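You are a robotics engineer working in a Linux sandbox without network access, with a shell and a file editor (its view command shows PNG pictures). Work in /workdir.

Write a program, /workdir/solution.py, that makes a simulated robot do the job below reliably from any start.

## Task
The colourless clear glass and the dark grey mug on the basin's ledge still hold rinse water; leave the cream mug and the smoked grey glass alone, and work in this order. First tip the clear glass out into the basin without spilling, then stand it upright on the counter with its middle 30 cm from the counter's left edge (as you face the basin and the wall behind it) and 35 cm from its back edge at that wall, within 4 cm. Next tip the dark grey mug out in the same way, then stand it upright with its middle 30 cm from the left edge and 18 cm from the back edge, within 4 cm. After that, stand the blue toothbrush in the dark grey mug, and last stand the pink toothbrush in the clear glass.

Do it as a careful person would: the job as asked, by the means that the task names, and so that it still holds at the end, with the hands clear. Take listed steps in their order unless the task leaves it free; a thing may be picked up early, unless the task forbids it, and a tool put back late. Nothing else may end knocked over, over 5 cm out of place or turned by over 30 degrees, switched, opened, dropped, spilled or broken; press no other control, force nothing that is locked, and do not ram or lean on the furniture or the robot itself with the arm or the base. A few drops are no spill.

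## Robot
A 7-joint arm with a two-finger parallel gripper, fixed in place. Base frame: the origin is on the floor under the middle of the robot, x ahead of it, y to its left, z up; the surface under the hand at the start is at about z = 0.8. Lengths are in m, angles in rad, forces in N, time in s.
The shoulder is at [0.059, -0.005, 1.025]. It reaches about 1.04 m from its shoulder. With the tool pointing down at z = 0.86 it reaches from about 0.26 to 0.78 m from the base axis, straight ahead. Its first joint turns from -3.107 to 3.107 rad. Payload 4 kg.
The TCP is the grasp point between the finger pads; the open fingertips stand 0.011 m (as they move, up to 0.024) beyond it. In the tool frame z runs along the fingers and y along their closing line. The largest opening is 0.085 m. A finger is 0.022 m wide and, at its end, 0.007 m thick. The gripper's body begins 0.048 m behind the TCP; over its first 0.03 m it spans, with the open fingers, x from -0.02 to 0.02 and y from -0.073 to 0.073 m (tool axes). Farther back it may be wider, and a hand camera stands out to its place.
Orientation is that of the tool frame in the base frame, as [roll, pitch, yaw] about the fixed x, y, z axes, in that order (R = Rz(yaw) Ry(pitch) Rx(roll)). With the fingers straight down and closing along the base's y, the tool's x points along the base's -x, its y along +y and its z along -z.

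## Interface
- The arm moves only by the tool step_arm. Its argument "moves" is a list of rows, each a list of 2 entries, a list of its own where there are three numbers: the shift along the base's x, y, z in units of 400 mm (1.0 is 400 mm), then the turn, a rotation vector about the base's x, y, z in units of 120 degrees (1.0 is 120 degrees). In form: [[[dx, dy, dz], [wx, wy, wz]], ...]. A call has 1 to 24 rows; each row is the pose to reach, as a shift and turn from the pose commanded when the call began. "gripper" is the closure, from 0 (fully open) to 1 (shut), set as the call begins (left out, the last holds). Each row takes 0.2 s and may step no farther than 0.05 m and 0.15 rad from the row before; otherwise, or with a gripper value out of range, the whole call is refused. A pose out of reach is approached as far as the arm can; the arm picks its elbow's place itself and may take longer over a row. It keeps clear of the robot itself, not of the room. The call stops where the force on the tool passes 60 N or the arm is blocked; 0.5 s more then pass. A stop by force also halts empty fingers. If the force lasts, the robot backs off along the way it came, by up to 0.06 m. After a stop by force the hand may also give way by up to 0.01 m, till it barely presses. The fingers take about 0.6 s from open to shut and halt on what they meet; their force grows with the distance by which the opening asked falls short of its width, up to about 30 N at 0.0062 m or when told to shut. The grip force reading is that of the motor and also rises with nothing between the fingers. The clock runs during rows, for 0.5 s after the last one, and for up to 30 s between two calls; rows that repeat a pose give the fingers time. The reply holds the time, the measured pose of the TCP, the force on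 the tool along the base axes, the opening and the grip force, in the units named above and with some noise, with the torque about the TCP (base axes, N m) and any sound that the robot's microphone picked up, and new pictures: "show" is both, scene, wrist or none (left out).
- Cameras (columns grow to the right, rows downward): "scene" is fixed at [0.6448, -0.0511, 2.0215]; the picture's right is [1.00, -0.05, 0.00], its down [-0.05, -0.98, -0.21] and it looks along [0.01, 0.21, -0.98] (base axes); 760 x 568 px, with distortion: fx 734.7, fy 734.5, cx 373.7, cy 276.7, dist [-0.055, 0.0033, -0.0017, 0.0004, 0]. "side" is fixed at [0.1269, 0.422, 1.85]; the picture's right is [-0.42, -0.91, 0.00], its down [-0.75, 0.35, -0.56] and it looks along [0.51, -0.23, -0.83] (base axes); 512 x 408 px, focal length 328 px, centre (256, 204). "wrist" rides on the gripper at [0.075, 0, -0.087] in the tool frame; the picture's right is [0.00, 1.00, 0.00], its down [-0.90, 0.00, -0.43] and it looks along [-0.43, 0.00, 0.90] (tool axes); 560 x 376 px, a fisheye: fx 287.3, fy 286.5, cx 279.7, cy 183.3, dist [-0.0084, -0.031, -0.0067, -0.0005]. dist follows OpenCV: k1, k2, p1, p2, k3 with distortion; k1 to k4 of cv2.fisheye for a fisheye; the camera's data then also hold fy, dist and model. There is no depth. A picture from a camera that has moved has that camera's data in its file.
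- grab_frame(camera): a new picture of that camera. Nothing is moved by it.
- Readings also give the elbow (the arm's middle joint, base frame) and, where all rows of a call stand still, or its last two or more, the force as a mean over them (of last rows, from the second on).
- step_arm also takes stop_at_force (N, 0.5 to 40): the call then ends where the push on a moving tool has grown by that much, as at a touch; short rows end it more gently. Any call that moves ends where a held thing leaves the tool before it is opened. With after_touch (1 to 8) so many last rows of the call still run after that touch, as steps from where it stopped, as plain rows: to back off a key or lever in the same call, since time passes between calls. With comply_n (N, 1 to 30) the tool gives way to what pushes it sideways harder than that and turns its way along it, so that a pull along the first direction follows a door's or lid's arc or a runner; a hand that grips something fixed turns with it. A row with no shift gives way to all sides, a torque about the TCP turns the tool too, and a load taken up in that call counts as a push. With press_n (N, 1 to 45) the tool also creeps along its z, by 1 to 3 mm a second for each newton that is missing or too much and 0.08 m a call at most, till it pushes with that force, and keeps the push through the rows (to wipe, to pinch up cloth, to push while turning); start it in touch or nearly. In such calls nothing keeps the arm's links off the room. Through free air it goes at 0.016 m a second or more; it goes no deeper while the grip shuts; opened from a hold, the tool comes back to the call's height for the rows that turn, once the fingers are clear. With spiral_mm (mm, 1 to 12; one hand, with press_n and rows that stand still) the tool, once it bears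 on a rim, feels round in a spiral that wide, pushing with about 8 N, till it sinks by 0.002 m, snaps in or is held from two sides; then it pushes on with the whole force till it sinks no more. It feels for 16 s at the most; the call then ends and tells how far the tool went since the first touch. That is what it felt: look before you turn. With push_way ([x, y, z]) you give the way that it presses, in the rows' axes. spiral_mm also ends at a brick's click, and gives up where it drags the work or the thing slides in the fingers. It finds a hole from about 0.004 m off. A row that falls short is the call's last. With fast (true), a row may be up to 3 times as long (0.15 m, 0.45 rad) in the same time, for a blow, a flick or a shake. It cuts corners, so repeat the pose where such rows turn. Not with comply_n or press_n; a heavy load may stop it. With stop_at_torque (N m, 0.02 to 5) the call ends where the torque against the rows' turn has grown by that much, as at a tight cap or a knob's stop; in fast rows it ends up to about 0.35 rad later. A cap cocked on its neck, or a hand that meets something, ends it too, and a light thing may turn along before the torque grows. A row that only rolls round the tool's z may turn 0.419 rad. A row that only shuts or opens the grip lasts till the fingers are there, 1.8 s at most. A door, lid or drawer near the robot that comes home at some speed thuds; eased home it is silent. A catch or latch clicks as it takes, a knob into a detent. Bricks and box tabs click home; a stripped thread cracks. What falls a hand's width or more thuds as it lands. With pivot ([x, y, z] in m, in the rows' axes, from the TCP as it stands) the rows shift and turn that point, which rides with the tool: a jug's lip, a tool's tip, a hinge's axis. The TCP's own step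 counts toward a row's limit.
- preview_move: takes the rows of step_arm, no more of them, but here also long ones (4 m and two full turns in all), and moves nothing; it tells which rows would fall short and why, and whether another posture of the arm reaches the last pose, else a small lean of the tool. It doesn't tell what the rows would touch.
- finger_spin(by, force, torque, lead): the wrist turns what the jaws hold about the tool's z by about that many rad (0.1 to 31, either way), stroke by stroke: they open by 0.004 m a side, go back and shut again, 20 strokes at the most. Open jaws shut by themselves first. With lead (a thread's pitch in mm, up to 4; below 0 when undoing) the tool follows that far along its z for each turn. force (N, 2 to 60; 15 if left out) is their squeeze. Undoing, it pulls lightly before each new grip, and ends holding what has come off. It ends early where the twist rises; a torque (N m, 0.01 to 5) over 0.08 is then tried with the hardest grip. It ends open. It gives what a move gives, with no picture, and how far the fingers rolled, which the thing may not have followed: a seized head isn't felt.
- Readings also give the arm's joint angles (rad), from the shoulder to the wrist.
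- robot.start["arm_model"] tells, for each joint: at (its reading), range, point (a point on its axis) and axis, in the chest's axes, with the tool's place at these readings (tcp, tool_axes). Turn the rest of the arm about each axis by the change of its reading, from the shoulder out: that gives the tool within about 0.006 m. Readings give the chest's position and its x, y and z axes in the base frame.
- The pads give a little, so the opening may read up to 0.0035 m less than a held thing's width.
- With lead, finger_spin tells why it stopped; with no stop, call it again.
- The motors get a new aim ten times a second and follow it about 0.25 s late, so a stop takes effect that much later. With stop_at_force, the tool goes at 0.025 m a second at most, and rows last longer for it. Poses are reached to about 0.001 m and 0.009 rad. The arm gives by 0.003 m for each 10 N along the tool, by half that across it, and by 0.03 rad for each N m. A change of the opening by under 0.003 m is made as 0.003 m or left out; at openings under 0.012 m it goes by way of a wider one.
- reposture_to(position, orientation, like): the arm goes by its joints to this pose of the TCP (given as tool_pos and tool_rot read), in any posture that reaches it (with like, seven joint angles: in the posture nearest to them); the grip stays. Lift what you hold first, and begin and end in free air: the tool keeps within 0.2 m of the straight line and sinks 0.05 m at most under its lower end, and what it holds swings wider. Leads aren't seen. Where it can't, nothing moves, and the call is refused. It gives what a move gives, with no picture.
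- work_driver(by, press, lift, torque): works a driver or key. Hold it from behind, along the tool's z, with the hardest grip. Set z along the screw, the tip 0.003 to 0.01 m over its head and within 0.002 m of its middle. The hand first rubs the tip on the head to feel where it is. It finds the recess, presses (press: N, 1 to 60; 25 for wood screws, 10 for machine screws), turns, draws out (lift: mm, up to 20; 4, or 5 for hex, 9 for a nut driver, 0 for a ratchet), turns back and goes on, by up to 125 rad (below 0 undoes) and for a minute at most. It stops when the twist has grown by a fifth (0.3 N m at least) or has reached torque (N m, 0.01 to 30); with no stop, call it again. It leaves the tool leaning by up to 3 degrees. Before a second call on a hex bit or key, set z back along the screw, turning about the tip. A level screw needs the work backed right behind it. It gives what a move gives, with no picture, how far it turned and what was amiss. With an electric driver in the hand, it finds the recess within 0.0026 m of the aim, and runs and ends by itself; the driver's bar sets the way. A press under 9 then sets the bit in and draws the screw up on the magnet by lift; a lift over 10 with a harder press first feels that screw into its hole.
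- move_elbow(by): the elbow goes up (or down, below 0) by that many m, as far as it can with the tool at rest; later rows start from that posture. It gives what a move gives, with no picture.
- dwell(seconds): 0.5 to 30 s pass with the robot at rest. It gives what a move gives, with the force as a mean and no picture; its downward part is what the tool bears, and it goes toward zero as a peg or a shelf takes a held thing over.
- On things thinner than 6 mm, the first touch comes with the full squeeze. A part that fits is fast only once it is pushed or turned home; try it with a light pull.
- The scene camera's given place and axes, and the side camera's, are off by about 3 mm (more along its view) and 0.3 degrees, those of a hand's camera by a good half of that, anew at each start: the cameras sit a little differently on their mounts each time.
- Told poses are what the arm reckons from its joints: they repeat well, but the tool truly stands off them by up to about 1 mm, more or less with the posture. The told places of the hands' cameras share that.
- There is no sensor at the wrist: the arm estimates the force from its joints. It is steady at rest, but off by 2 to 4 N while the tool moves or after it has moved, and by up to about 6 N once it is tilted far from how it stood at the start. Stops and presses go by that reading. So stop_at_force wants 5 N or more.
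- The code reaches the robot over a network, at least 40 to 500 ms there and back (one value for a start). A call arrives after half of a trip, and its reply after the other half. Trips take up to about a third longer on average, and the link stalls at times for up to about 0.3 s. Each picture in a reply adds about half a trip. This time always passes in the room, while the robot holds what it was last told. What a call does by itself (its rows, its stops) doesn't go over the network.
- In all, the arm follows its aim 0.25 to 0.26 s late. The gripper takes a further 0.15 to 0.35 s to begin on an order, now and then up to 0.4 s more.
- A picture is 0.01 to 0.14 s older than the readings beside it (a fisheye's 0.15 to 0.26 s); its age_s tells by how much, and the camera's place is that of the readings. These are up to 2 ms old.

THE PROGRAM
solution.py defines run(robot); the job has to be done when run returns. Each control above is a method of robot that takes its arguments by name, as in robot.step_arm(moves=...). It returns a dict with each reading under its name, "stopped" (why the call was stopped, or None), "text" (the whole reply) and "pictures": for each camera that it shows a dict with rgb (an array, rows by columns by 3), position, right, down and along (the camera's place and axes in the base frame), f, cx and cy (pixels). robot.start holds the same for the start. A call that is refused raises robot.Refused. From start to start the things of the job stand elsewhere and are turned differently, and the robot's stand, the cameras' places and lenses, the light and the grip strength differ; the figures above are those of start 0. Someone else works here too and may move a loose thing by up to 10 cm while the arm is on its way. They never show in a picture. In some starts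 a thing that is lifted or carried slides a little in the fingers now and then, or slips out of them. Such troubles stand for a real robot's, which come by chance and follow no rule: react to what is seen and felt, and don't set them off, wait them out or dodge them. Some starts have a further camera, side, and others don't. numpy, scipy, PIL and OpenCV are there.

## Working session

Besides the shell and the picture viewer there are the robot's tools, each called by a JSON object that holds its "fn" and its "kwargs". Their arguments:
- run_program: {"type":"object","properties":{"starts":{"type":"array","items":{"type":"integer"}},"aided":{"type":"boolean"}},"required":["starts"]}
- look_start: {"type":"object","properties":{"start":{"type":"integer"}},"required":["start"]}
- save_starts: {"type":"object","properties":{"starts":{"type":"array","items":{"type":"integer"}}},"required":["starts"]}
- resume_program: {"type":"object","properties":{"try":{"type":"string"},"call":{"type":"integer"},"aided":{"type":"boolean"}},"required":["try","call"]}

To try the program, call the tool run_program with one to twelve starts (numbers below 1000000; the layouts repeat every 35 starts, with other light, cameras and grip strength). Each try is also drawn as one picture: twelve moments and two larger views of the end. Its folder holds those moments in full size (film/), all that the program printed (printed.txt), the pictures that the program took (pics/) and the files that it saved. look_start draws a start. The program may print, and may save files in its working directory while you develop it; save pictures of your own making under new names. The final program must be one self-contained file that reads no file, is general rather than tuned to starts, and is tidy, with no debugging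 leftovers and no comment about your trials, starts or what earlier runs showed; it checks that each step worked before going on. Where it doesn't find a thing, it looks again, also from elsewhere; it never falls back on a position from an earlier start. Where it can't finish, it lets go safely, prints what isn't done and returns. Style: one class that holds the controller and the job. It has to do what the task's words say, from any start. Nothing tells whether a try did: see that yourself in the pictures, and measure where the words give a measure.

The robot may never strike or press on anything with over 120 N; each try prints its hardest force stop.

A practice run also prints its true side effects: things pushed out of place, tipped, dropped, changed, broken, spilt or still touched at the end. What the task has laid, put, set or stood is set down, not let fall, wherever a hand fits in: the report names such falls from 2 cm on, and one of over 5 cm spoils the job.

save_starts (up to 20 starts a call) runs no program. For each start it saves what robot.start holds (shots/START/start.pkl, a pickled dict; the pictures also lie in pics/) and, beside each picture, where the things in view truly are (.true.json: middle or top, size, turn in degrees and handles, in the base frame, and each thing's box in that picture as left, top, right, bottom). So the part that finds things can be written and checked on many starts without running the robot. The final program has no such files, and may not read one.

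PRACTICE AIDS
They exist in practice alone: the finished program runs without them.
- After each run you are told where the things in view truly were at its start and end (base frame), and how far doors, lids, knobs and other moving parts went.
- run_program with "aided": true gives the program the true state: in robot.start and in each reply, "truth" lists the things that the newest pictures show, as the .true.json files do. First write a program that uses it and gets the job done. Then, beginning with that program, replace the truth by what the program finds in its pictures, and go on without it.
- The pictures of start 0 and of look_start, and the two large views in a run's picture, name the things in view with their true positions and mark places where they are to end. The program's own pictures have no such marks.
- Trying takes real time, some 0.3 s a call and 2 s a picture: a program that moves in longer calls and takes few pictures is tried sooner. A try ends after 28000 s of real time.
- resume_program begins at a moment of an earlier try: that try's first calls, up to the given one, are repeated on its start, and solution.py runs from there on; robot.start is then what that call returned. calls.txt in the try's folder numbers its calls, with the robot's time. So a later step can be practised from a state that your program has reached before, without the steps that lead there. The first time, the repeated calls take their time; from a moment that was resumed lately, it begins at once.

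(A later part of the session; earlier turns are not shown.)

```bash
cd /workdir; python3 - <<'E'
import pickle,json,numpy as np
np.set_printoptions(precision=3,suppress=True,linewidth=200)
for s in range(40):
    d=pickle.load(open(f'shots/{s}/start.pkl','rb'))
    t=json.load(open(f'shots/{s}/pics/000_scene.true.json'))['things']
    sc=d['pictures']['scene']
    print(s,list(d['pictures']),d['tool_pos'],d['tool_rot'],d['chest position'],'cam',sc['position'],sc['along'],sc['f'],sc['rgb'].shape)
    for x in t:
        print('     ',x['name'],x.get('centre',x.get('top')),x.get('size'),x.get('yaw'),x.get('foot_top_z'))
E
```

```text
0 ['scene', 'wrist', 'side'] [0.3301, -0.1805, 1.2218] [-3.142, 0.0, 3.141] [-0.0, 0.0, 1.0247] cam [ 0.645 -0.051  2.022] [ 0.011  0.21  -0.978] 734.7 (568, 760, 3)
      clear glass [0.922, 0.166, 0.965] [0.076, 0.074, 0.085] -179.0 [0.922, 1.007]
      basin [0.781, -0.05, 0.861] [0.5, 0.434, 0.122] -90.0 [0.8, 0.922]
      left counter top [0.73, 0.36, 0.8] [0.28, 0.44] -90.0 None
      mug [0.947, 0.013, 0.966] [0.128, 0.09, 0.087] -40.0 [0.922, 1.009]
      toothbrush [0.501, 0.374, 0.808] [0.19, 0.015, 0.017] 89.0 [0.8, 0.817]
      toothbrush [0.372, 0.388, 0.808] [0.19, 0.015, 0.017] 30.0 [0.8, 0.817]
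      towel [0.322, -0.35, 0.81] None None None
1 ['scene', 'wrist', 'side'] [0.3591, 0.1129, 1.1999] [3.14, 0.001, -3.141] [0.0001, 0.0, 1.0247] cam [0.616 0.278 1.974] [ 0.003 -0.157 -0.988] 674.7 (568, 760, 3)
      clear glass [0.937, 0.063, 0.965] [0.076, 0.074, 0.085] -90.0 [0.922, 1.007]
      basin [0.781, -0.1, 0.861] [0.5, 0.434, 0.122] -90.0 [0.8, 0.922]
      left counter top [0.73, 0.31, 0.8] [0.28, 0.44] -90.0 None
      mug [0.947, -0.037, 0.966] [0.128, 0.09, 0.087] -40.0 [0.922, 1.009]
      toothbrush [0.603, 0.21, 0.808] [0.19, 0.015, 0.017] 179.0 [0.8, 0.817]
      toothbrush [0.402, 0.191, 0.808] [0.19, 0.015, 0.017] -23.0 [0.8, 0.817]
2 ['scene', 'wrist', 'side'] [0.36, 0.1086, 1.199] [3.14, 0.0, 3.14] [0.0, 0.0001, 1.0247] cam [0.364 0.276 1.969] [ 0.241 -0.056 -0.969] 580.3 (568, 760, 3)
      clear glass [0.937, 0.163, 0.965] [0.076, 0.074, 0.085] -90.0 [0.922, 1.007]
      basin [0.781, 0.0, 0.861] [0.5, 0.434, 0.122] -90.0 [0.8, 0.922]
      left counter top [0.73, 0.41, 0.8] [0.28, 0.44] -90.0 None
      mug [0.947, 0.063, 0.966] [0.128, 0.09, 0.087] -40.0 [0.922, 1.009]
      toothbrush [0.497, 0.267, 0.808] [0.19, 0.015, 0.017] 178.0 [0.8, 0.817]
      toothbrush [0.376, 0.442, 0.808] [0.19, 0.015, 0.017] -23.0 [0.8, 0.817]
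3 ['scene', 'wrist', 'side'] [0.3652, -0.0905, 1.1994] [-3.142, 0.0, 3.141] [0.0001, -0.0001, 1.0249] cam [0.41  0.287 1.931] [ 0.255 -0.123 -0.959] 637.8 (568, 760, 3)
      clear glass [0.922, 0.149, 0.965] [0.076, 0.074, 0.085] -177.0 [0.922, 1.007]
      basin [0.781, -0.05, 0.861] [0.5, 0.434, 0.122] -90.0 [0.8, 0.922]
      left counter top [0.73, 0.36, 0.8] [0.28, 0.44] -90.0 None
      mug [0.947, 0.013, 0.966] [0.128, 0.09, 0.087] -40.0 [0.922, 1.009]
      toothbrush [0.624, 0.227, 0.808] [0.19, 0.015, 0.017] 18.0 [0.8, 0.817]
      toothbrush [0.431, 0.259, 0.808] [0.19, 0.015, 0.017] 70.0 [0.8, 0.817]
4 ['scene', 'wrist', 'side'] [0.2239, 0.3023, 1.1993] [3.141, 0.0, -3.142] [-0.0001, -0.0001, 1.0246] cam [0.571 0.014 1.998] [-0.007  0.116 -0.993] 696.1 (568, 760, 3)
      clear glass [0.937, 0.063, 0.965] [0.076, 0.074, 0.085] -90.0 [0.922, 1.007]
      basin [0.781, -0.1, 0.861] [0.5, 0.434, 0.122] -90.0 [0.8, 0.922]
      left counter top [0.73, 0.31, 0.8] [0.28, 0.44] -90.0 None
      mug [0.947, -0.037, 0.966] [0.128, 0.09, 0.087] -40.0 [0.922, 1.009]
      toothbrush [0.449, 0.168, 0.808] [0.19, 0.015, 0.017] -151.0 [0.8, 0.817]
      toothbrush [0.414, 0.357, 0.808] [0.19, 0.015, 0.017] 153.0 [0.8, 0.817]
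5 ['scene', 'wrist', 'side'] [0.3463, 0.3025, 1.2001] [3.14, 0.002, 3.14] [-0.0001, -0.0, 1.0247] cam [ 0.412 -0.025  1.961] [ 0.225  0.151 -0.963] 734.7 (568, 760, 3)
      clear glass [0.948, 0.107, 0.965] [0.076, 0.074, 0.085] 86.0 [0.922, 1.007]
      basin [0.781, -0.1, 0.861] [0.5, 0.434, 0.122] -90.0 [0.8, 0.922]
      left counter top [0.73, 0.31, 0.8] [0.28, 0.44] -90.0 None
      mug [0.947, -0.037, 0.966] [0.128, 0.09, 0.087] -40.0 [0.922, 1.009]
      toothbrush [0.448, 0.023, 0.808] [0.19, 0.015, 0.017] 75.0 [0.8, 0.817]
      toothbrush [0.361, 0.317, 0.808] [0.19, 0.015, 0.017] 131.0 [0.8, 0.817]
6 ['scene', 'wrist', 'side'] [0.3661, -0.0874, 1.1998] [-3.142, 0.002, -3.142] [-0.0, 0.0001, 1.0247] cam [0.562 0.512 1.917] [ 0.085 -0.381 -0.921] 579.9 (568, 760, 3)
      clear glass [0.937, 0.063, 0.965] [0.076, 0.074, 0.085] -90.0 [0.922, 1.007]
      basin [0.781, -0.1, 0.861] [0.5, 0.434, 0.122] -90.0 [0.8, 0.922]
      left counter top [0.73, 0.31, 0.8] [0.28, 0.44] -90.0 None
      mug [0.947, -0.037, 0.966] [0.128, 0.09, 0.087] -40.0 [0.922, 1.009]
      toothbrush [0.559, 0.173, 0.808] [0.19, 0.015, 0.017] 1.0 [0.8, 0.817]
      toothbrush [0.398, 0.325, 0.808] [0.19, 0.015, 0.017] -3.0 [0.8, 0.817]
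7 ['scene', 'wrist', 'side'] [0.2309, 0.2968, 1.1992] [3.141, -0.002, -3.141] [0.0001, 0.0001, 1.0247] cam [0.632 0.047 2.002] [-0.056  0.086 -0.995] 536.4 (568, 760, 3)
      clear glass [0.937, 0.063, 0.965] [0.076, 0.074, 0.085] -90.0 [0.922, 1.007]
      basin [0.781, -0.1, 0.861] [0.5, 0.434, 0.122] -90.0 [0.8, 0.922]
      left counter top [0.73, 0.31, 0.8] [0.28, 0.44] -90.0 None
      mug [0.947, -0.037, 0.966] [0.128, 0.09, 0.087] -40.0 [0.922, 1.009]
      toothbrush [0.475, 0.163, 0.808] [0.19, 0.015, 0.017] -3.0 [0.8, 0.817]
      toothbrush [0.401, 0.298, 0.808] [0.19, 0.015, 0.017] 72.0 [0.8, 0.817]
8 ['scene', 'wrist', 'side'] [0.3723, -0.0538, 1.1992] [-3.141, 0.0, 3.141] [0.0, 0.0, 1.0248] cam [0.539 0.032 1.949] [ 0.143  0.097 -0.985] 734.7 (568, 760, 3)
      clear glass [0.938, 0.115, 0.965] [0.076, 0.074, 0.085] 95.0 [0.922, 1.007]
      basin [0.781, -0.1, 0.861] [0.5, 0.434, 0.122] -90.0 [0.8, 0.922]
      left counter top [0.73, 0.31, 0.8] [0.28, 0.44] -90.0 None
      mug [0.947, -0.037, 0.966] [0.128, 0.09, 0.087] -40.0 [0.922, 1.009]
      toothbrush [0.473, 0.101, 0.808] [0.19, 0.015, 0.017] -103.0 [0.8, 0.817]
      toothbrush [0.379, 0.199, 0.808] [0.19, 0.015, 0.017] -103.0 [0.8, 0.817]
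9 ['scene', 'wrist', 'side'] [0.3766, -0.0023, 1.2272] [3.14, 0.002, 3.14] [0.0001, 0.0003, 1.0249] cam [0.729 0.205 2.002] [-0.147 -0.061 -0.987] 619.4 (568, 760, 3)
      clear glass [0.937, 0.113, 0.965] [0.076, 0.074, 0.085] -90.0 [0.922, 1.007]
      basin [0.781, -0.05, 0.861] [0.5, 0.434, 0.122] -90.0 [0.8, 0.922]
      left counter top [0.73, 0.36, 0.8] [0.28, 0.44] -90.0 None
      mug [0.947, 0.013, 0.966] [0.128, 0.09, 0.087] -40.0 [0.922, 1.009]
      toothbrush [0.446, 0.216, 0.808] [0.19, 0.015, 0.017] 77.0 [0.8, 0.817]
      toothbrush [0.396, 0.401, 0.808] [0.19, 0.015, 0.017] 9.0 [0.8, 0.817]
10 ['scene', 'wrist', 'side'] [0.3413, -0.1582, 1.1994] [-3.141, 0.0, 3.142] [-0.0001, 0.0001, 1.0248] cam [ 0.562 -0.523  1.948] [ 0.148  0.33  -0.932] 734.7 (568, 760, 3)
      clear glass [0.989, -0.247, 0.965] [0.076, 0.074, 0.085] 116.0 [0.922, 1.007]
      basin [0.831, -0.45, 0.861] [0.5, 0.434, 0.122] -90.0 [0.8, 0.922]
      left counter top [0.78, -0.04, 0.8] [0.28, 0.44] -90.0 None
      mug [0.997, -0.387, 0.966] [0.128, 0.09, 0.087] -40.0 [0.922, 1.009]
      toothbrush [0.481, -0.187, 0.808] [0.19, 0.015, 0.017] -166.0 [0.8, 0.817]
      toothbrush [0.424, 0.001, 0.808] [0.19, 0.015, 0.017] 43.0 [0.8, 0.817]
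11 ['scene', 'wrist', 'side'] [0.3694, -0.0706, 1.2229] [3.141, 0.0, 3.142] [0.0002, -0.0001, 1.0249] cam [0.658 0.165 1.978] [-0.026  0.01  -1.   ] 607.7 (568, 760, 3)
      clear glass [0.937, 0.163, 0.965] [0.076, 0.074, 0.085] -90.0 [0.922, 1.007]
      basin [0.781, 0.0, 0.861] [0.5, 0.434, 0.122] -90.0 [0.8, 0.922]
      left counter top [0.73, 0.41, 0.8] [0.28, 0.44] -90.0 None
      mug [0.947, 0.063, 0.966] [0.128, 0.09, 0.087] -40.0 [0.922, 1.009]
      toothbrush [0.444, 0.158, 0.808] [0.19, 0.015, 0.017] 4.0 [0.8, 0.817]
      toothbrush [0.42, 0.38, 0.808] [0.19, 0.015, 0.017] 0.0 [0.8, 0.817]
12 ['scene', 'wrist', 'side'] [0.3742, 0.036, 1.1996] [3.141, 0.002, 3.14] [0.0001, -0.0001, 1.0248] cam [0.513 0.35  1.955] [ 0.14  -0.146 -0.979] 597.7 (568, 760, 3)
      clear glass [0.937, 0.113, 0.965] [0.076, 0.074, 0.085] -90.0 [0.922, 1.007]
      basin [0.781, -0.05, 0.861] [0.5, 0.434, 0.122] -90.0 [0.8, 0.922]
      left counter top [0.73, 0.36, 0.8] [0.28, 0.44] -90.0 None
      mug [0.947, 0.013, 0.966] [0.128, 0.09, 0.087] -40.0 [0.922, 1.009]
      toothbrush [0.482, 0.195, 0.808] [0.19, 0.015, 0.017] -37.0 [0.8, 0.817]
      toothbrush [0.361, 0.31, 0.808] [0.19, 0.015, 0.017] 101.0 [0.8, 0.817]
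13 ['scene', 'wrist', 'side'] [0.291, 0.2384, 1.2482] [-3.134, 0.003, -3.14] [-0.0001, 0.0001, 1.0247] cam [0.374 0.354 1.95 ] [ 0.257 -0.189 -0.948] 599.5 (568, 760, 3)
      clear glass [0.96, 0.108, 0.965] [0.076, 0.074, 0.085] -96.0 [0.922, 1.007]
      basin [0.781, -0.1, 0.861] [0.5, 0.434, 0.122] -90.0 [0.8, 0.922]
      left counter top [0.73, 0.31, 0.8] [0.28, 0.44] -90.0 None
      mug [0.947, -0.037, 0.966] [0.128, 0.09, 0.087] -40.0 [0.922, 1.009]
      toothbrush [0.497, 0.167, 0.808] [0.19, 0.015, 0.017] 5.0 [0.8, 0.817]
      toothbrush [0.402, 0.257, 0.808] [0.19, 0.015, 0.017] -144.0 [0.8, 0.817]
14 ['scene', 'wrist', 'side'] [0.3739, -0.0398, 1.1997] [-3.14, 0.002, 3.141] [0.0002, -0.0, 1.0247] cam [0.553 0.142 1.948] [ 0.134  0.097 -0.986] 734.7 (568, 760, 3)
      clear glass [0.944, 0.208, 0.965] [0.076, 0.074, 0.085] -128.0 [0.922, 1.007]
      basin [0.781, 0.0, 0.861] [0.5, 0.434, 0.122] -90.0 [0.8, 0.922]
      left counter top [0.73, 0.41, 0.8] [0.28, 0.44] -90.0 None
      mug [0.947, 0.063, 0.966] [0.128, 0.09, 0.087] -40.0 [0.922, 1.009]
      toothbrush [0.503, 0.295, 0.808] [0.19, 0.015, 0.017] -147.0 [0.8, 0.817]
      toothbrush [0.375, 0.341, 0.808] [0.19, 0.015, 0.017] 95.0 [0.8, 0.817]
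15 ['scene', 'wrist', 'side'] [0.3762, -0.0171, 1.1992] [-3.141, 0.002, 3.14] [-0.0, 0.0001, 1.0246] cam [ 0.588 -0.079  1.962] [ 0.136 -0.038 -0.99 ] 642.7 (568, 760, 3)
      clear glass [0.988, -0.141, 0.965] [0.076, 0.074, 0.085] -80.0 [0.922, 1.007]
      basin [0.831, -0.35, 0.861] [0.5, 0.434, 0.122] -90.0 [0.8, 0.922]
      left counter top [0.78, 0.06, 0.8] [0.28, 0.44] -90.0 None
      mug [0.997, -0.287, 0.966] [0.128, 0.09, 0.087] -40.0 [0.922, 1.009]
      toothbrush [0.576, -0.077, 0.808] [0.19, 0.015, 0.017] -168.0 [0.8, 0.817]
      toothbrush [0.408, -0.083, 0.808] [0.19, 0.015, 0.017] 87.0 [0.8, 0.817]
16 ['scene', 'wrist', 'side'] [0.1187, -0.357, 1.255] [3.142, -0.002, 3.141] [-0.0, 0.0001, 1.0249] cam [ 0.354 -0.313  1.973] [-0.144 -0.35  -0.926] 483.6 (568, 760, 3)
      clear glass [0.207, -0.956, 0.965] [0.076, 0.074, 0.085] 82.0 [0.922, 1.007]
      basin [0.0, -0.781, 0.861] [0.5, 0.434, 0.122] 180.0 [0.8, 0.922]
      left counter top [0.41, -0.73, 0.8] [0.28, 0.44] 180.0 None
      mug [0.055, -0.926, 0.966] [0.128, 0.09, 0.087] 175.0 [0.922, 1.009]
      toothbrush [0.174, -0.49, 0.808] [0.19, 0.015, 0.017] 149.0 [0.8, 0.817]
      toothbrush [0.445, -0.404, 0.808] [0.19, 0.015, 0.017] 116.0 [0.8, 0.817]
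17 ['scene', 'wrist', 'side'] [0.3376, 0.312, 1.1992] [3.142, 0.0, -3.141] [-0.0, 0.0001, 1.0248] cam [ 0.61  -0.091  1.959] [ 0.05   0.219 -0.974] 654.9 (568, 760, 3)
      clear glass [0.942, 0.091, 0.965] [0.076, 0.074, 0.085] 178.0 [0.922, 1.007]
      basin [0.781, -0.1, 0.861] [0.5, 0.434, 0.122] -90.0 [0.8, 0.922]
      left counter top [0.73, 0.31, 0.8] [0.28, 0.44] -90.0 None
      mug [0.947, -0.037, 0.966] [0.128, 0.09, 0.087] -40.0 [0.922, 1.009]
      toothbrush [0.617, 0.167, 0.808] [0.19, 0.015, 0.017] 173.0 [0.8, 0.817]
      toothbrush [0.403, 0.349, 0.808] [0.19, 0.015, 0.017] 4.0 [0.8, 0.817]
18 ['scene', 'wrist', 'side'] [0.3295, -0.1816, 1.2248] [3.14, 0.005, 3.138] [0.0001, -0.0001, 1.0249] cam [0.568 0.07  2.005] [ 0.051 -0.005 -0.999] 613.0 (568, 760, 3)
      clear glass [0.937, 0.063, 0.965] [0.076, 0.074, 0.085] -90.0 [0.922, 1.007]
      basin [0.781, -0.1, 0.861] [0.5, 0.434, 0.122] -90.0 [0.8, 0.922]
      left counter top [0.73, 0.31, 0.8] [0.28, 0.44] -90.0 None
      mug [0.947, -0.037, 0.966] [0.128, 0.09, 0.087] -40.0 [0.922, 1.009]
      toothbrush [0.488, 0.11, 0.808] [0.19, 0.015, 0.017] -10.0 [0.8, 0.817]
      toothbrush [0.399, 0.275, 0.808] [0.19, 0.015, 0.017] 105.0 [0.8, 0.817]
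19 ['scene', 'wrist', 'side'] [0.3747, 0.0324, 1.1996] [-3.141, 0.002, -3.141] [0.0001, 0.0001, 1.0247] cam [0.579 0.003 1.953] [ 0.114  0.14  -0.984] 734.7 (568, 760, 3)
      clear glass [0.937, 0.063, 0.965] [0.076, 0.074, 0.085] -90.0 [0.922, 1.007]
      basin [0.781, -0.1, 0.861] [0.5, 0.434, 0.122] -90.0 [0.8, 0.922]
      left counter top [0.73, 0.31, 0.8] [0.28, 0.44] -90.0 None
      mug [0.947, -0.037, 0.966] [0.128, 0.09, 0.087] -40.0 [0.922, 1.009]
      toothbrush [0.425, 0.148, 0.808] [0.19, 0.015, 0.017] -95.0 [0.8, 0.817]
      toothbrush [0.42, 0.28, 0.808] [0.19, 0.015, 0.017] 0.0 [0.8, 0.817]
20 ['scene', 'wrist', 'side'] [0.3583, 0.1138, 1.1989] [-3.14, 0.0, -3.141] [0.0001, -0.0001, 1.0248] cam [ 0.562 -0.181  1.911] [ 0.126  0.309 -0.943] 734.7 (568, 760, 3)
      clear glass [0.937, 0.063, 0.965] [0.076, 0.074, 0.085] -90.0 [0.922, 1.007]
      basin [0.781, -0.1, 0.861] [0.5, 0.434, 0.122] -90.0 [0.8, 0.922]
      left counter top [0.73, 0.31, 0.8] [0.28, 0.44] -90.0 None
      mug [0.947, -0.037, 0.966] [0.128, 0.09, 0.087] -40.0 [0.922, 1.009]
      toothbrush [0.456, 0.058, 0.808] [0.19, 0.015, 0.017] -65.0 [0.8, 0.817]
      toothbrush [0.4, 0.312, 0.808] [0.19, 0.015, 0.017] 7.0 [0.8, 0.817]
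21 ['scene', 'wrist', 'side'] [0.3171, -0.204, 1.2574] [3.141, 0.0, -3.141] [0.0, -0.0, 1.0249] cam [0.412 0.248 2.028] [ 0.202 -0.069 -0.977] 627.1 (568, 760, 3)
      clear glass [0.955, 0.156, 0.965] [0.076, 0.074, 0.085] 83.0 [0.922, 1.007]
      basin [0.781, -0.05, 0.861] [0.5, 0.434, 0.122] -90.0 [0.8, 0.922]
      left counter top [0.73, 0.36, 0.8] [0.28, 0.44] -90.0 None
      mug [0.947, 0.013, 0.966] [0.128, 0.09, 0.087] -40.0 [0.922, 1.009]
      toothbrush [0.488, 0.23, 0.808] [0.19, 0.015, 0.017] 16.0 [0.8, 0.817]
      toothbrush [0.393, 0.346, 0.808] [0.19, 0.015, 0.017] -180.0 [0.8, 0.817]
22 ['scene', 'wrist', 'side'] [0.3738, -0.0448, 1.1994] [3.141, 0.0, 3.14] [0.0001, -0.0001, 1.025] cam [0.442 0.309 1.93 ] [ 0.207 -0.135 -0.969] 581.2 (568, 760, 3)
      clear glass [0.923, 0.151, 0.965] [0.076, 0.074, 0.085] 179.0 [0.922, 1.007]
      basin [0.781, -0.05, 0.861] [0.5, 0.434, 0.122] -90.0 [0.8, 0.922]
      left counter top [0.73, 0.36, 0.8] [0.28, 0.44] -90.0 None
      mug [0.947, 0.013, 0.966] [0.128, 0.09, 0.087] -40.0 [0.922, 1.009]
      toothbrush [0.482, 0.101, 0.808] [0.19, 0.015, 0.017] -38.0 [0.8, 0.817]
      toothbrush [0.376, 0.314, 0.808] [0.19, 0.015, 0.017] -89.0 [0.8, 0.817]
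23 ['scene', 'wrist', 'side'] [0.3598, -0.1106, 1.1995] [-3.141, 0.0, 3.141] [-0.0002, 0.0001, 1.0248] cam [0.422 0.406 1.932] [ 0.217 -0.202 -0.955] 586.6 (568, 760, 3)
      clear glass [0.937, 0.113, 0.965] [0.076, 0.074, 0.085] -90.0 [0.922, 1.007]
      basin [0.781, -0.05, 0.861] [0.5, 0.434, 0.122] -90.0 [0.8, 0.922]
      left counter top [0.73, 0.36, 0.8] [0.28, 0.44] -90.0 None
      mug [0.947, 0.013, 0.966] [0.128, 0.09, 0.087] -40.0 [0.922, 1.009]
      toothbrush [0.466, 0.121, 0.808] [0.19, 0.015, 0.017] -22.0 [0.8, 0.817]
      toothbrush [0.399, 0.347, 0.808] [0.19, 0.015, 0.017] -174.0 [0.8, 0.817]
24 ['scene', 'wrist', 'side'] [0.3581, -0.1159, 1.2499] [3.14, -0.002, 3.14] [0.0002, 0.0001, 1.0248] cam [0.309 0.09  1.96 ] [ 0.313  0.044 -0.949] 680.4 (568, 760, 3)
      clear glass [0.963, 0.1, 0.965] [0.076, 0.074, 0.085] 19.0 [0.922, 1.008]
      basin [0.781, -0.1, 0.861] [0.5, 0.434, 0.122] -90.0 [0.8, 0.922]
      left counter top [0.73, 0.31, 0.8] [0.28, 0.44] -90.0 None
      mug [0.947, -0.037, 0.966] [0.128, 0.09, 0.087] -40.0 [0.922, 1.009]
      toothbrush [0.486, 0.093, 0.808] [0.19, 0.015, 0.017] -94.0 [0.8, 0.817]
      toothbrush [0.401, 0.315, 0.808] [0.19, 0.015, 0.017] 20.0 [0.8, 0.817]
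25 ['scene', 'wrist', 'side'] [0.3709, 0.0621, 1.1994] [-3.142, -0.002, -3.141] [-0.0001, 0.0, 1.0248] cam [ 0.521 -0.007  1.919] [ 0.187  0.151 -0.971] 734.7 (568, 760, 3)
      clear glass [0.937, 0.063, 0.965] [0.076, 0.074, 0.085] -90.0 [0.922, 1.007]
      basin [0.781, -0.1, 0.861] [0.5, 0.434, 0.122] -90.0 [0.8, 0.922]
      left counter top [0.73, 0.31, 0.8] [0.28, 0.44] -90.0 None
      mug [0.947, -0.037, 0.966] [0.128, 0.09, 0.087] -40.0 [0.922, 1.009]
      toothbrush [0.538, 0.099, 0.808] [0.19, 0.015, 0.017] -108.0 [0.8, 0.817]
      toothbrush [0.414, 0.241, 0.808] [0.19, 0.015, 0.017] -91.0 [0.8, 0.817]
26 ['scene', 'wrist', 'side'] [0.3766, -0.0051, 1.1996] [3.141, 0.002, -3.14] [0.0001, 0.0, 1.0249] cam [0.448 0.128 1.977] [ 0.195  0.001 -0.981] 663.8 (568, 760, 3)
      clear glass [0.937, 0.063, 0.965] [0.076, 0.074, 0.085] -90.0 [0.922, 1.007]
      basin [0.781, -0.1, 0.861] [0.5, 0.434, 0.122] -90.0 [0.8, 0.922]
      left counter top [0.73, 0.31, 0.8] [0.28, 0.44] -90.0 None
      mug [0.947, -0.037, 0.966] [0.128, 0.09, 0.087] -40.0 [0.922, 1.009]
      toothbrush [0.489, 0.164, 0.808] [0.19, 0.015, 0.017] 56.0 [0.8, 0.817]
      toothbrush [0.411, 0.352, 0.808] [0.19, 0.015, 0.017] 20.0 [0.8, 0.817]
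27 ['scene', 'wrist', 'side'] [0.3046, 0.221, 1.2507] [-3.141, 0.0, -3.142] [0.0, -0.0001, 1.0248] cam [0.436 0.138 1.984] [ 0.201 -0.007 -0.98 ] 648.2 (568, 760, 3)
      clear glass [0.958, 0.11, 0.965] [0.076, 0.074, 0.085] 84.0 [0.922, 1.007]
      basin [0.781, -0.1, 0.861] [0.5, 0.434, 0.122] -90.0 [0.8, 0.922]
      left counter top [0.73, 0.31, 0.8] [0.28, 0.44] -90.0 None
      mug [0.947, -0.037, 0.966] [0.128, 0.09, 0.087] -40.0 [0.922, 1.009]
      toothbrush [0.517, 0.173, 0.808] [0.19, 0.015, 0.017] 8.0 [0.8, 0.817]
      toothbrush [0.4, 0.256, 0.808] [0.19, 0.015, 0.017] -160.0 [0.8, 0.817]
28 ['scene', 'wrist', 'side'] [0.3759, 0.0135, 1.2002] [-3.142, 0.0, 3.141] [0.0, 0.0001, 1.0247] cam [ 0.501 -0.037  1.894] [ 0.231  0.268 -0.935] 734.7 (568, 760, 3)
      clear glass [0.942, 0.214, 0.965] [0.076, 0.074, 0.085] 101.0 [0.922, 1.007]
      basin [0.781, 0.0, 0.861] [0.5, 0.434, 0.122] -90.0 [0.8, 0.922]
      left counter top [0.73, 0.41, 0.8] [0.28, 0.44] -90.0 None
      mug [0.935, 0.067, 0.966] [0.128, 0.09, 0.087] -33.0 [0.922, 1.009]
      toothbrush [0.443, 0.317, 0.808] [0.19, 0.015, 0.017] -3.0 [0.8, 0.817]
      toothbrush [0.42, 0.38, 0.808] [0.19, 0.015, 0.017] 0.0 [0.8, 0.817]
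29 ['scene', 'wrist', 'side'] [0.345, 0.1496, 1.2546] [3.142, 0.002, -3.14] [-0.0, 0.0, 1.0247] cam [0.398 0.383 1.904] [ 0.26  -0.223 -0.94 ] 598.9 (568, 760, 3)
      clear glass [0.937, 0.063, 0.965] [0.076, 0.074, 0.085] -90.0 [0.922, 1.007]
      basin [0.781, -0.1, 0.861] [0.5, 0.434, 0.122] -90.0 [0.8, 0.922]
      left counter top [0.73, 0.31, 0.8] [0.28, 0.44] -90.0 None
      mug [0.947, -0.037, 0.966] [0.128, 0.09, 0.087] -40.0 [0.922, 1.009]
      toothbrush [0.475, 0.126, 0.808] [0.19, 0.015, 0.017] -110.0 [0.8, 0.817]
      toothbrush [0.42, 0.28, 0.808] [0.19, 0.015, 0.017] 0.0 [0.8, 0.817]
30 ['scene', 'wrist', 'side'] [0.3738, -0.2674, 1.1992] [3.141, 0.0, 3.14] [-0.0, 0.0002, 1.0248] cam [0.357 0.194 1.995] [ 0.251 -0.053 -0.967] 614.5 (568, 760, 3)
      clear glass [0.943, 0.103, 0.965] [0.076, 0.074, 0.085] -160.0 [0.922, 1.007]
      basin [0.781, -0.1, 0.861] [0.5, 0.434, 0.122] -90.0 [0.8, 0.922]
      left counter top [0.73, 0.31, 0.8] [0.28, 0.44] -90.0 None
      mug [0.947, -0.037, 0.966] [0.128, 0.09, 0.087] -40.0 [0.922, 1.009]
      toothbrush [0.458, 0.071, 0.808] [0.19, 0.015, 0.017] -162.0 [0.8, 0.817]
      toothbrush [0.392, 0.339, 0.808] [0.19, 0.015, 0.017] 150.0 [0.8, 0.817]
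      towel [0.322, -0.4, 0.81] None None None
31 ['scene', 'wrist', 'side'] [0.3765, -0.0068, 1.2397] [-3.14, 0.002, 3.141] [-0.0, -0.0001, 1.0247] cam [ 0.617 -0.233  1.97 ] [ 0.053  0.142 -0.989] 698.3 (568, 760, 3)
      clear glass [0.991, -0.137, 0.965] [0.076, 0.074, 0.085] -154.0 [0.922, 1.007]
      basin [0.831, -0.35, 0.861] [0.5, 0.434, 0.122] -90.0 [0.8, 0.922]
      left counter top [0.78, 0.06, 0.8] [0.28, 0.44] -90.0 None
      mug [0.997, -0.287, 0.966] [0.128, 0.09, 0.087] -40.0 [0.922, 1.009]
      toothbrush [0.529, -0.068, 0.808] [0.19, 0.015, 0.017] 96.0 [0.8, 0.817]
      toothbrush [0.466, 0.068, 0.808] [0.19, 0.015, 0.017] -179.0 [0.8, 0.817]
32 ['scene', 'wrist', 'side'] [0.3571, -0.1178, 1.1994] [-3.141, 0.0, 3.14] [-0.0001, -0.0002, 1.0249] cam [ 0.572 -0.208  1.938] [ 0.131  0.342 -0.93 ] 697.6 (568, 760, 3)
      clear glass [0.937, 0.063, 0.965] [0.076, 0.074, 0.085] -90.0 [0.922, 1.007]
      basin [0.781, -0.1, 0.861] [0.5, 0.434, 0.122] -90.0 [0.8, 0.922]
      left counter top [0.73, 0.31, 0.8] [0.28, 0.44] -90.0 None
      mug [0.947, -0.037, 0.966] [0.128, 0.09, 0.087] -40.0 [0.922, 1.009]
      toothbrush [0.483, 0.115, 0.808] [0.19, 0.015, 0.017] -70.0 [0.8, 0.817]
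      toothbrush [0.362, 0.346, 0.808] [0.19, 0.015, 0.017] -166.0 [0.8, 0.817]
33 ['scene', 'wrist', 'side'] [0.318, -0.2009, 1.1994] [-3.142, 0.001, -3.142] [-0.0001, 0.0001, 1.0249] cam [0.518 0.031 1.992] [ 0.143  0.105 -0.984] 734.7 (568, 760, 3)
      clear glass [0.937, 0.063, 0.965] [0.076, 0.074, 0.085] -90.0 [0.922, 1.007]
      basin [0.781, -0.1, 0.861] [0.5, 0.434, 0.122] -90.0 [0.8, 0.922]
      left counter top [0.73, 0.31, 0.8] [0.28, 0.44] -90.0 None
      mug [0.947, -0.037, 0.966] [0.128, 0.09, 0.087] -40.0 [0.922, 1.009]
      toothbrush [0.492, 0.108, 0.808] [0.19, 0.015, 0.017] 8.0 [0.8, 0.817]
      toothbrush [0.389, 0.269, 0.808] [0.19, 0.015, 0.017] 26.0 [0.8, 0.817]
      towel [0.322, -0.4, 0.81] None None None
34 ['scene', 'wrist', 'side'] [0.3562, -0.1212, 1.1995] [3.142, 0.0, -3.141] [0.0001, -0.0001, 1.0245] cam [0.324 0.277 1.907] [ 0.324 -0.102 -0.941] 617.6 (568, 760, 3)
      clear glass [0.937, 0.113, 0.965] [0.076, 0.074, 0.085] -90.0 [0.922, 1.007]
      basin [0.781, -0.05, 0.861] [0.5, 0.434, 0.122] -90.0 [0.8, 0.922]
      left counter top [0.73, 0.36, 0.8] [0.28, 0.44] -90.0 None
      mug [0.947, 0.013, 0.966] [0.128, 0.09, 0.087] -40.0 [0.922, 1.009]
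      toothbrush [0.453, 0.253, 0.808] [0.19, 0.015, 0.017] 69.0 [0.8, 0.817]
      toothbrush [0.359, 0.203, 0.808] [0.19, 0.015, 0.017] -96.0 [0.8, 0.817]
35 ['scene', 'wrist', 'side'] [0.2077, 0.3137, 1.1993] [3.141, 0.0, 3.141] [0.0, -0.0, 1.0248] cam [0.502 0.472 1.978] [ 0.038 -0.312 -0.949] 605.6 (568, 760, 3)
      clear glass [0.922, 0.166, 0.965] [0.076, 0.074, 0.085] -179.0 [0.922, 1.007]
      basin [0.781, -0.05, 0.861] [0.5, 0.434, 0.122] -90.0 [0.8, 0.922]
      left counter top [0.73, 0.36, 0.8] [0.28, 0.44] -90.0 None
      mug [0.947, 0.013, 0.966] [0.128, 0.09, 0.087] -40.0 [0.922, 1.009]
      toothbrush [0.501, 0.374, 0.808] [0.19, 0.015, 0.017] 89.0 [0.8, 0.817]
      toothbrush [0.372, 0.388, 0.808] [0.19, 0.015, 0.017] 30.0 [0.8, 0.817]
36 ['scene', 'wrist', 'side'] [0.372, -0.2754, 1.1994] [3.142, 0.0, -3.141] [0.0001, 0.0, 1.0249] cam [ 0.544 -0.021  1.989] [ 0.141  0.141 -0.98 ] 734.7 (568, 760, 3)
      clear glass [0.937, 0.063, 0.965] [0.076, 0.074, 0.085] -90.0 [0.922, 1.007]
      basin [0.781, -0.1, 0.861] [0.5, 0.434, 0.122] -90.0 [0.8, 0.922]
      left counter top [0.73, 0.31, 0.8] [0.28, 0.44] -90.0 None
      mug [0.947, -0.037, 0.966] [0.128, 0.09, 0.087] -40.0 [0.922, 1.009]
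      toothbrush [0.603, 0.21, 0.808] [0.19, 0.015, 0.017] 179.0 [0.8, 0.817]
      toothbrush [0.402, 0.191, 0.808] [0.19, 0.015, 0.017] -23.0 [0.8, 0.817]
      towel [0.322, -0.4, 0.81] None None None
37 ['scene', 'wrist', 'side'] [0.4333, 0.1534, 1.1997] [3.141, 0.002, -3.141] [0.0, -0.0001, 1.0248] cam [0.777 0.117 1.993] [-0.091  0.129 -0.987] 685.3 (568, 760, 3)
      clear glass [0.937, 0.163, 0.965] [0.076, 0.074, 0.085] -90.0 [0.922, 1.007]
      basin [0.781, 0.0, 0.861] [0.5, 0.434, 0.122] -90.0 [0.8, 0.922]
      left counter top [0.73, 0.41, 0.8] [0.28, 0.44] -90.0 None
      mug [0.947, 0.063, 0.966] [0.128, 0.09, 0.087] -40.0 [0.922, 1.009]
      toothbrush [0.497, 0.267, 0.808] [0.19, 0.015, 0.017] 178.0 [0.8, 0.817]
      toothbrush [0.376, 0.442, 0.808] [0.19, 0.015, 0.017] -23.0 [0.8, 0.817]
38 ['scene', 'wrist', 'side'] [0.3326, -0.1765, 1.1992] [3.142, -0.003, -3.14] [-0.0, -0.0, 1.0247] cam [0.668 0.434 1.981] [-0.038 -0.296 -0.954] 532.3 (568, 760, 3)
      clear glass [0.922, 0.149, 0.965] [0.076, 0.074, 0.085] -177.0 [0.922, 1.007]
      basin [0.781, -0.05, 0.861] [0.5, 0.434, 0.122] -90.0 [0.8, 0.922]
      left counter top [0.73, 0.36, 0.8] [0.28, 0.44] -90.0 None
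      mug [0.947, 0.013, 0.966] [0.128, 0.09, 0.087] -40.0 [0.922, 1.009]
      toothbrush [0.624, 0.227, 0.808] [0.19, 0.015, 0.017] 18.0 [0.8, 0.817]
      toothbrush [0.431, 0.259, 0.808] [0.19, 0.015, 0.017] 70.0 [0.8, 0.817]
      towel [0.322, -0.35, 0.81] None None None
39 ['scene', 'wrist', 'side'] [0.3044, 0.2214, 1.2438] [-3.141, 0.0, 3.14] [-0.0002, -0.0001, 1.0249] cam [0.457 0.287 1.973] [ 0.164 -0.143 -0.976] 561.1 (568, 760, 3)
      clear glass [0.937, 0.063, 0.965] [0.076, 0.074, 0.085] -90.0 [0.922, 1.007]
      basin [0.781, -0.1, 0.861] [0.5, 0.434, 0.122] -90.0 [0.8, 0.922]
      left counter top [0.73, 0.31, 0.8] [0.28, 0.44] -90.0 None
      mug [0.947, -0.037, 0.966] [0.128, 0.09, 0.087] -40.0 [0.922, 1.009]
      toothbrush [0.449, 0.168, 0.808] [0.19, 0.015, 0.017] -151.0 [0.8, 0.817]
      toothbrush [0.414, 0.357, 0.808] [0.19, 0.015, 0.017] 153.0 [0.8, 0.817]
```

```bash
cd /workdir; mkdir -p v; python3 - <<'E'
from PIL import Image, ImageDraw
for cam,(w,h) in (('scene',(500,374)),):
  for k in range(4):
    im=Image.new('RGB',(w*3,h*3))
    for i in range(9):
        s=k*9+i
        a=Image.open(f'shots/{s}/pics/000_{cam}.png').resize((w,h),Image.LANCZOS)
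        ImageDraw.Draw(a).text((3,3),str(s),fill='red')
        im.paste(a,((i%3)*w,(i//3)*h))
    im.save(f'v/m_{cam}{k}.png')
E
```

```text
(no output)
```

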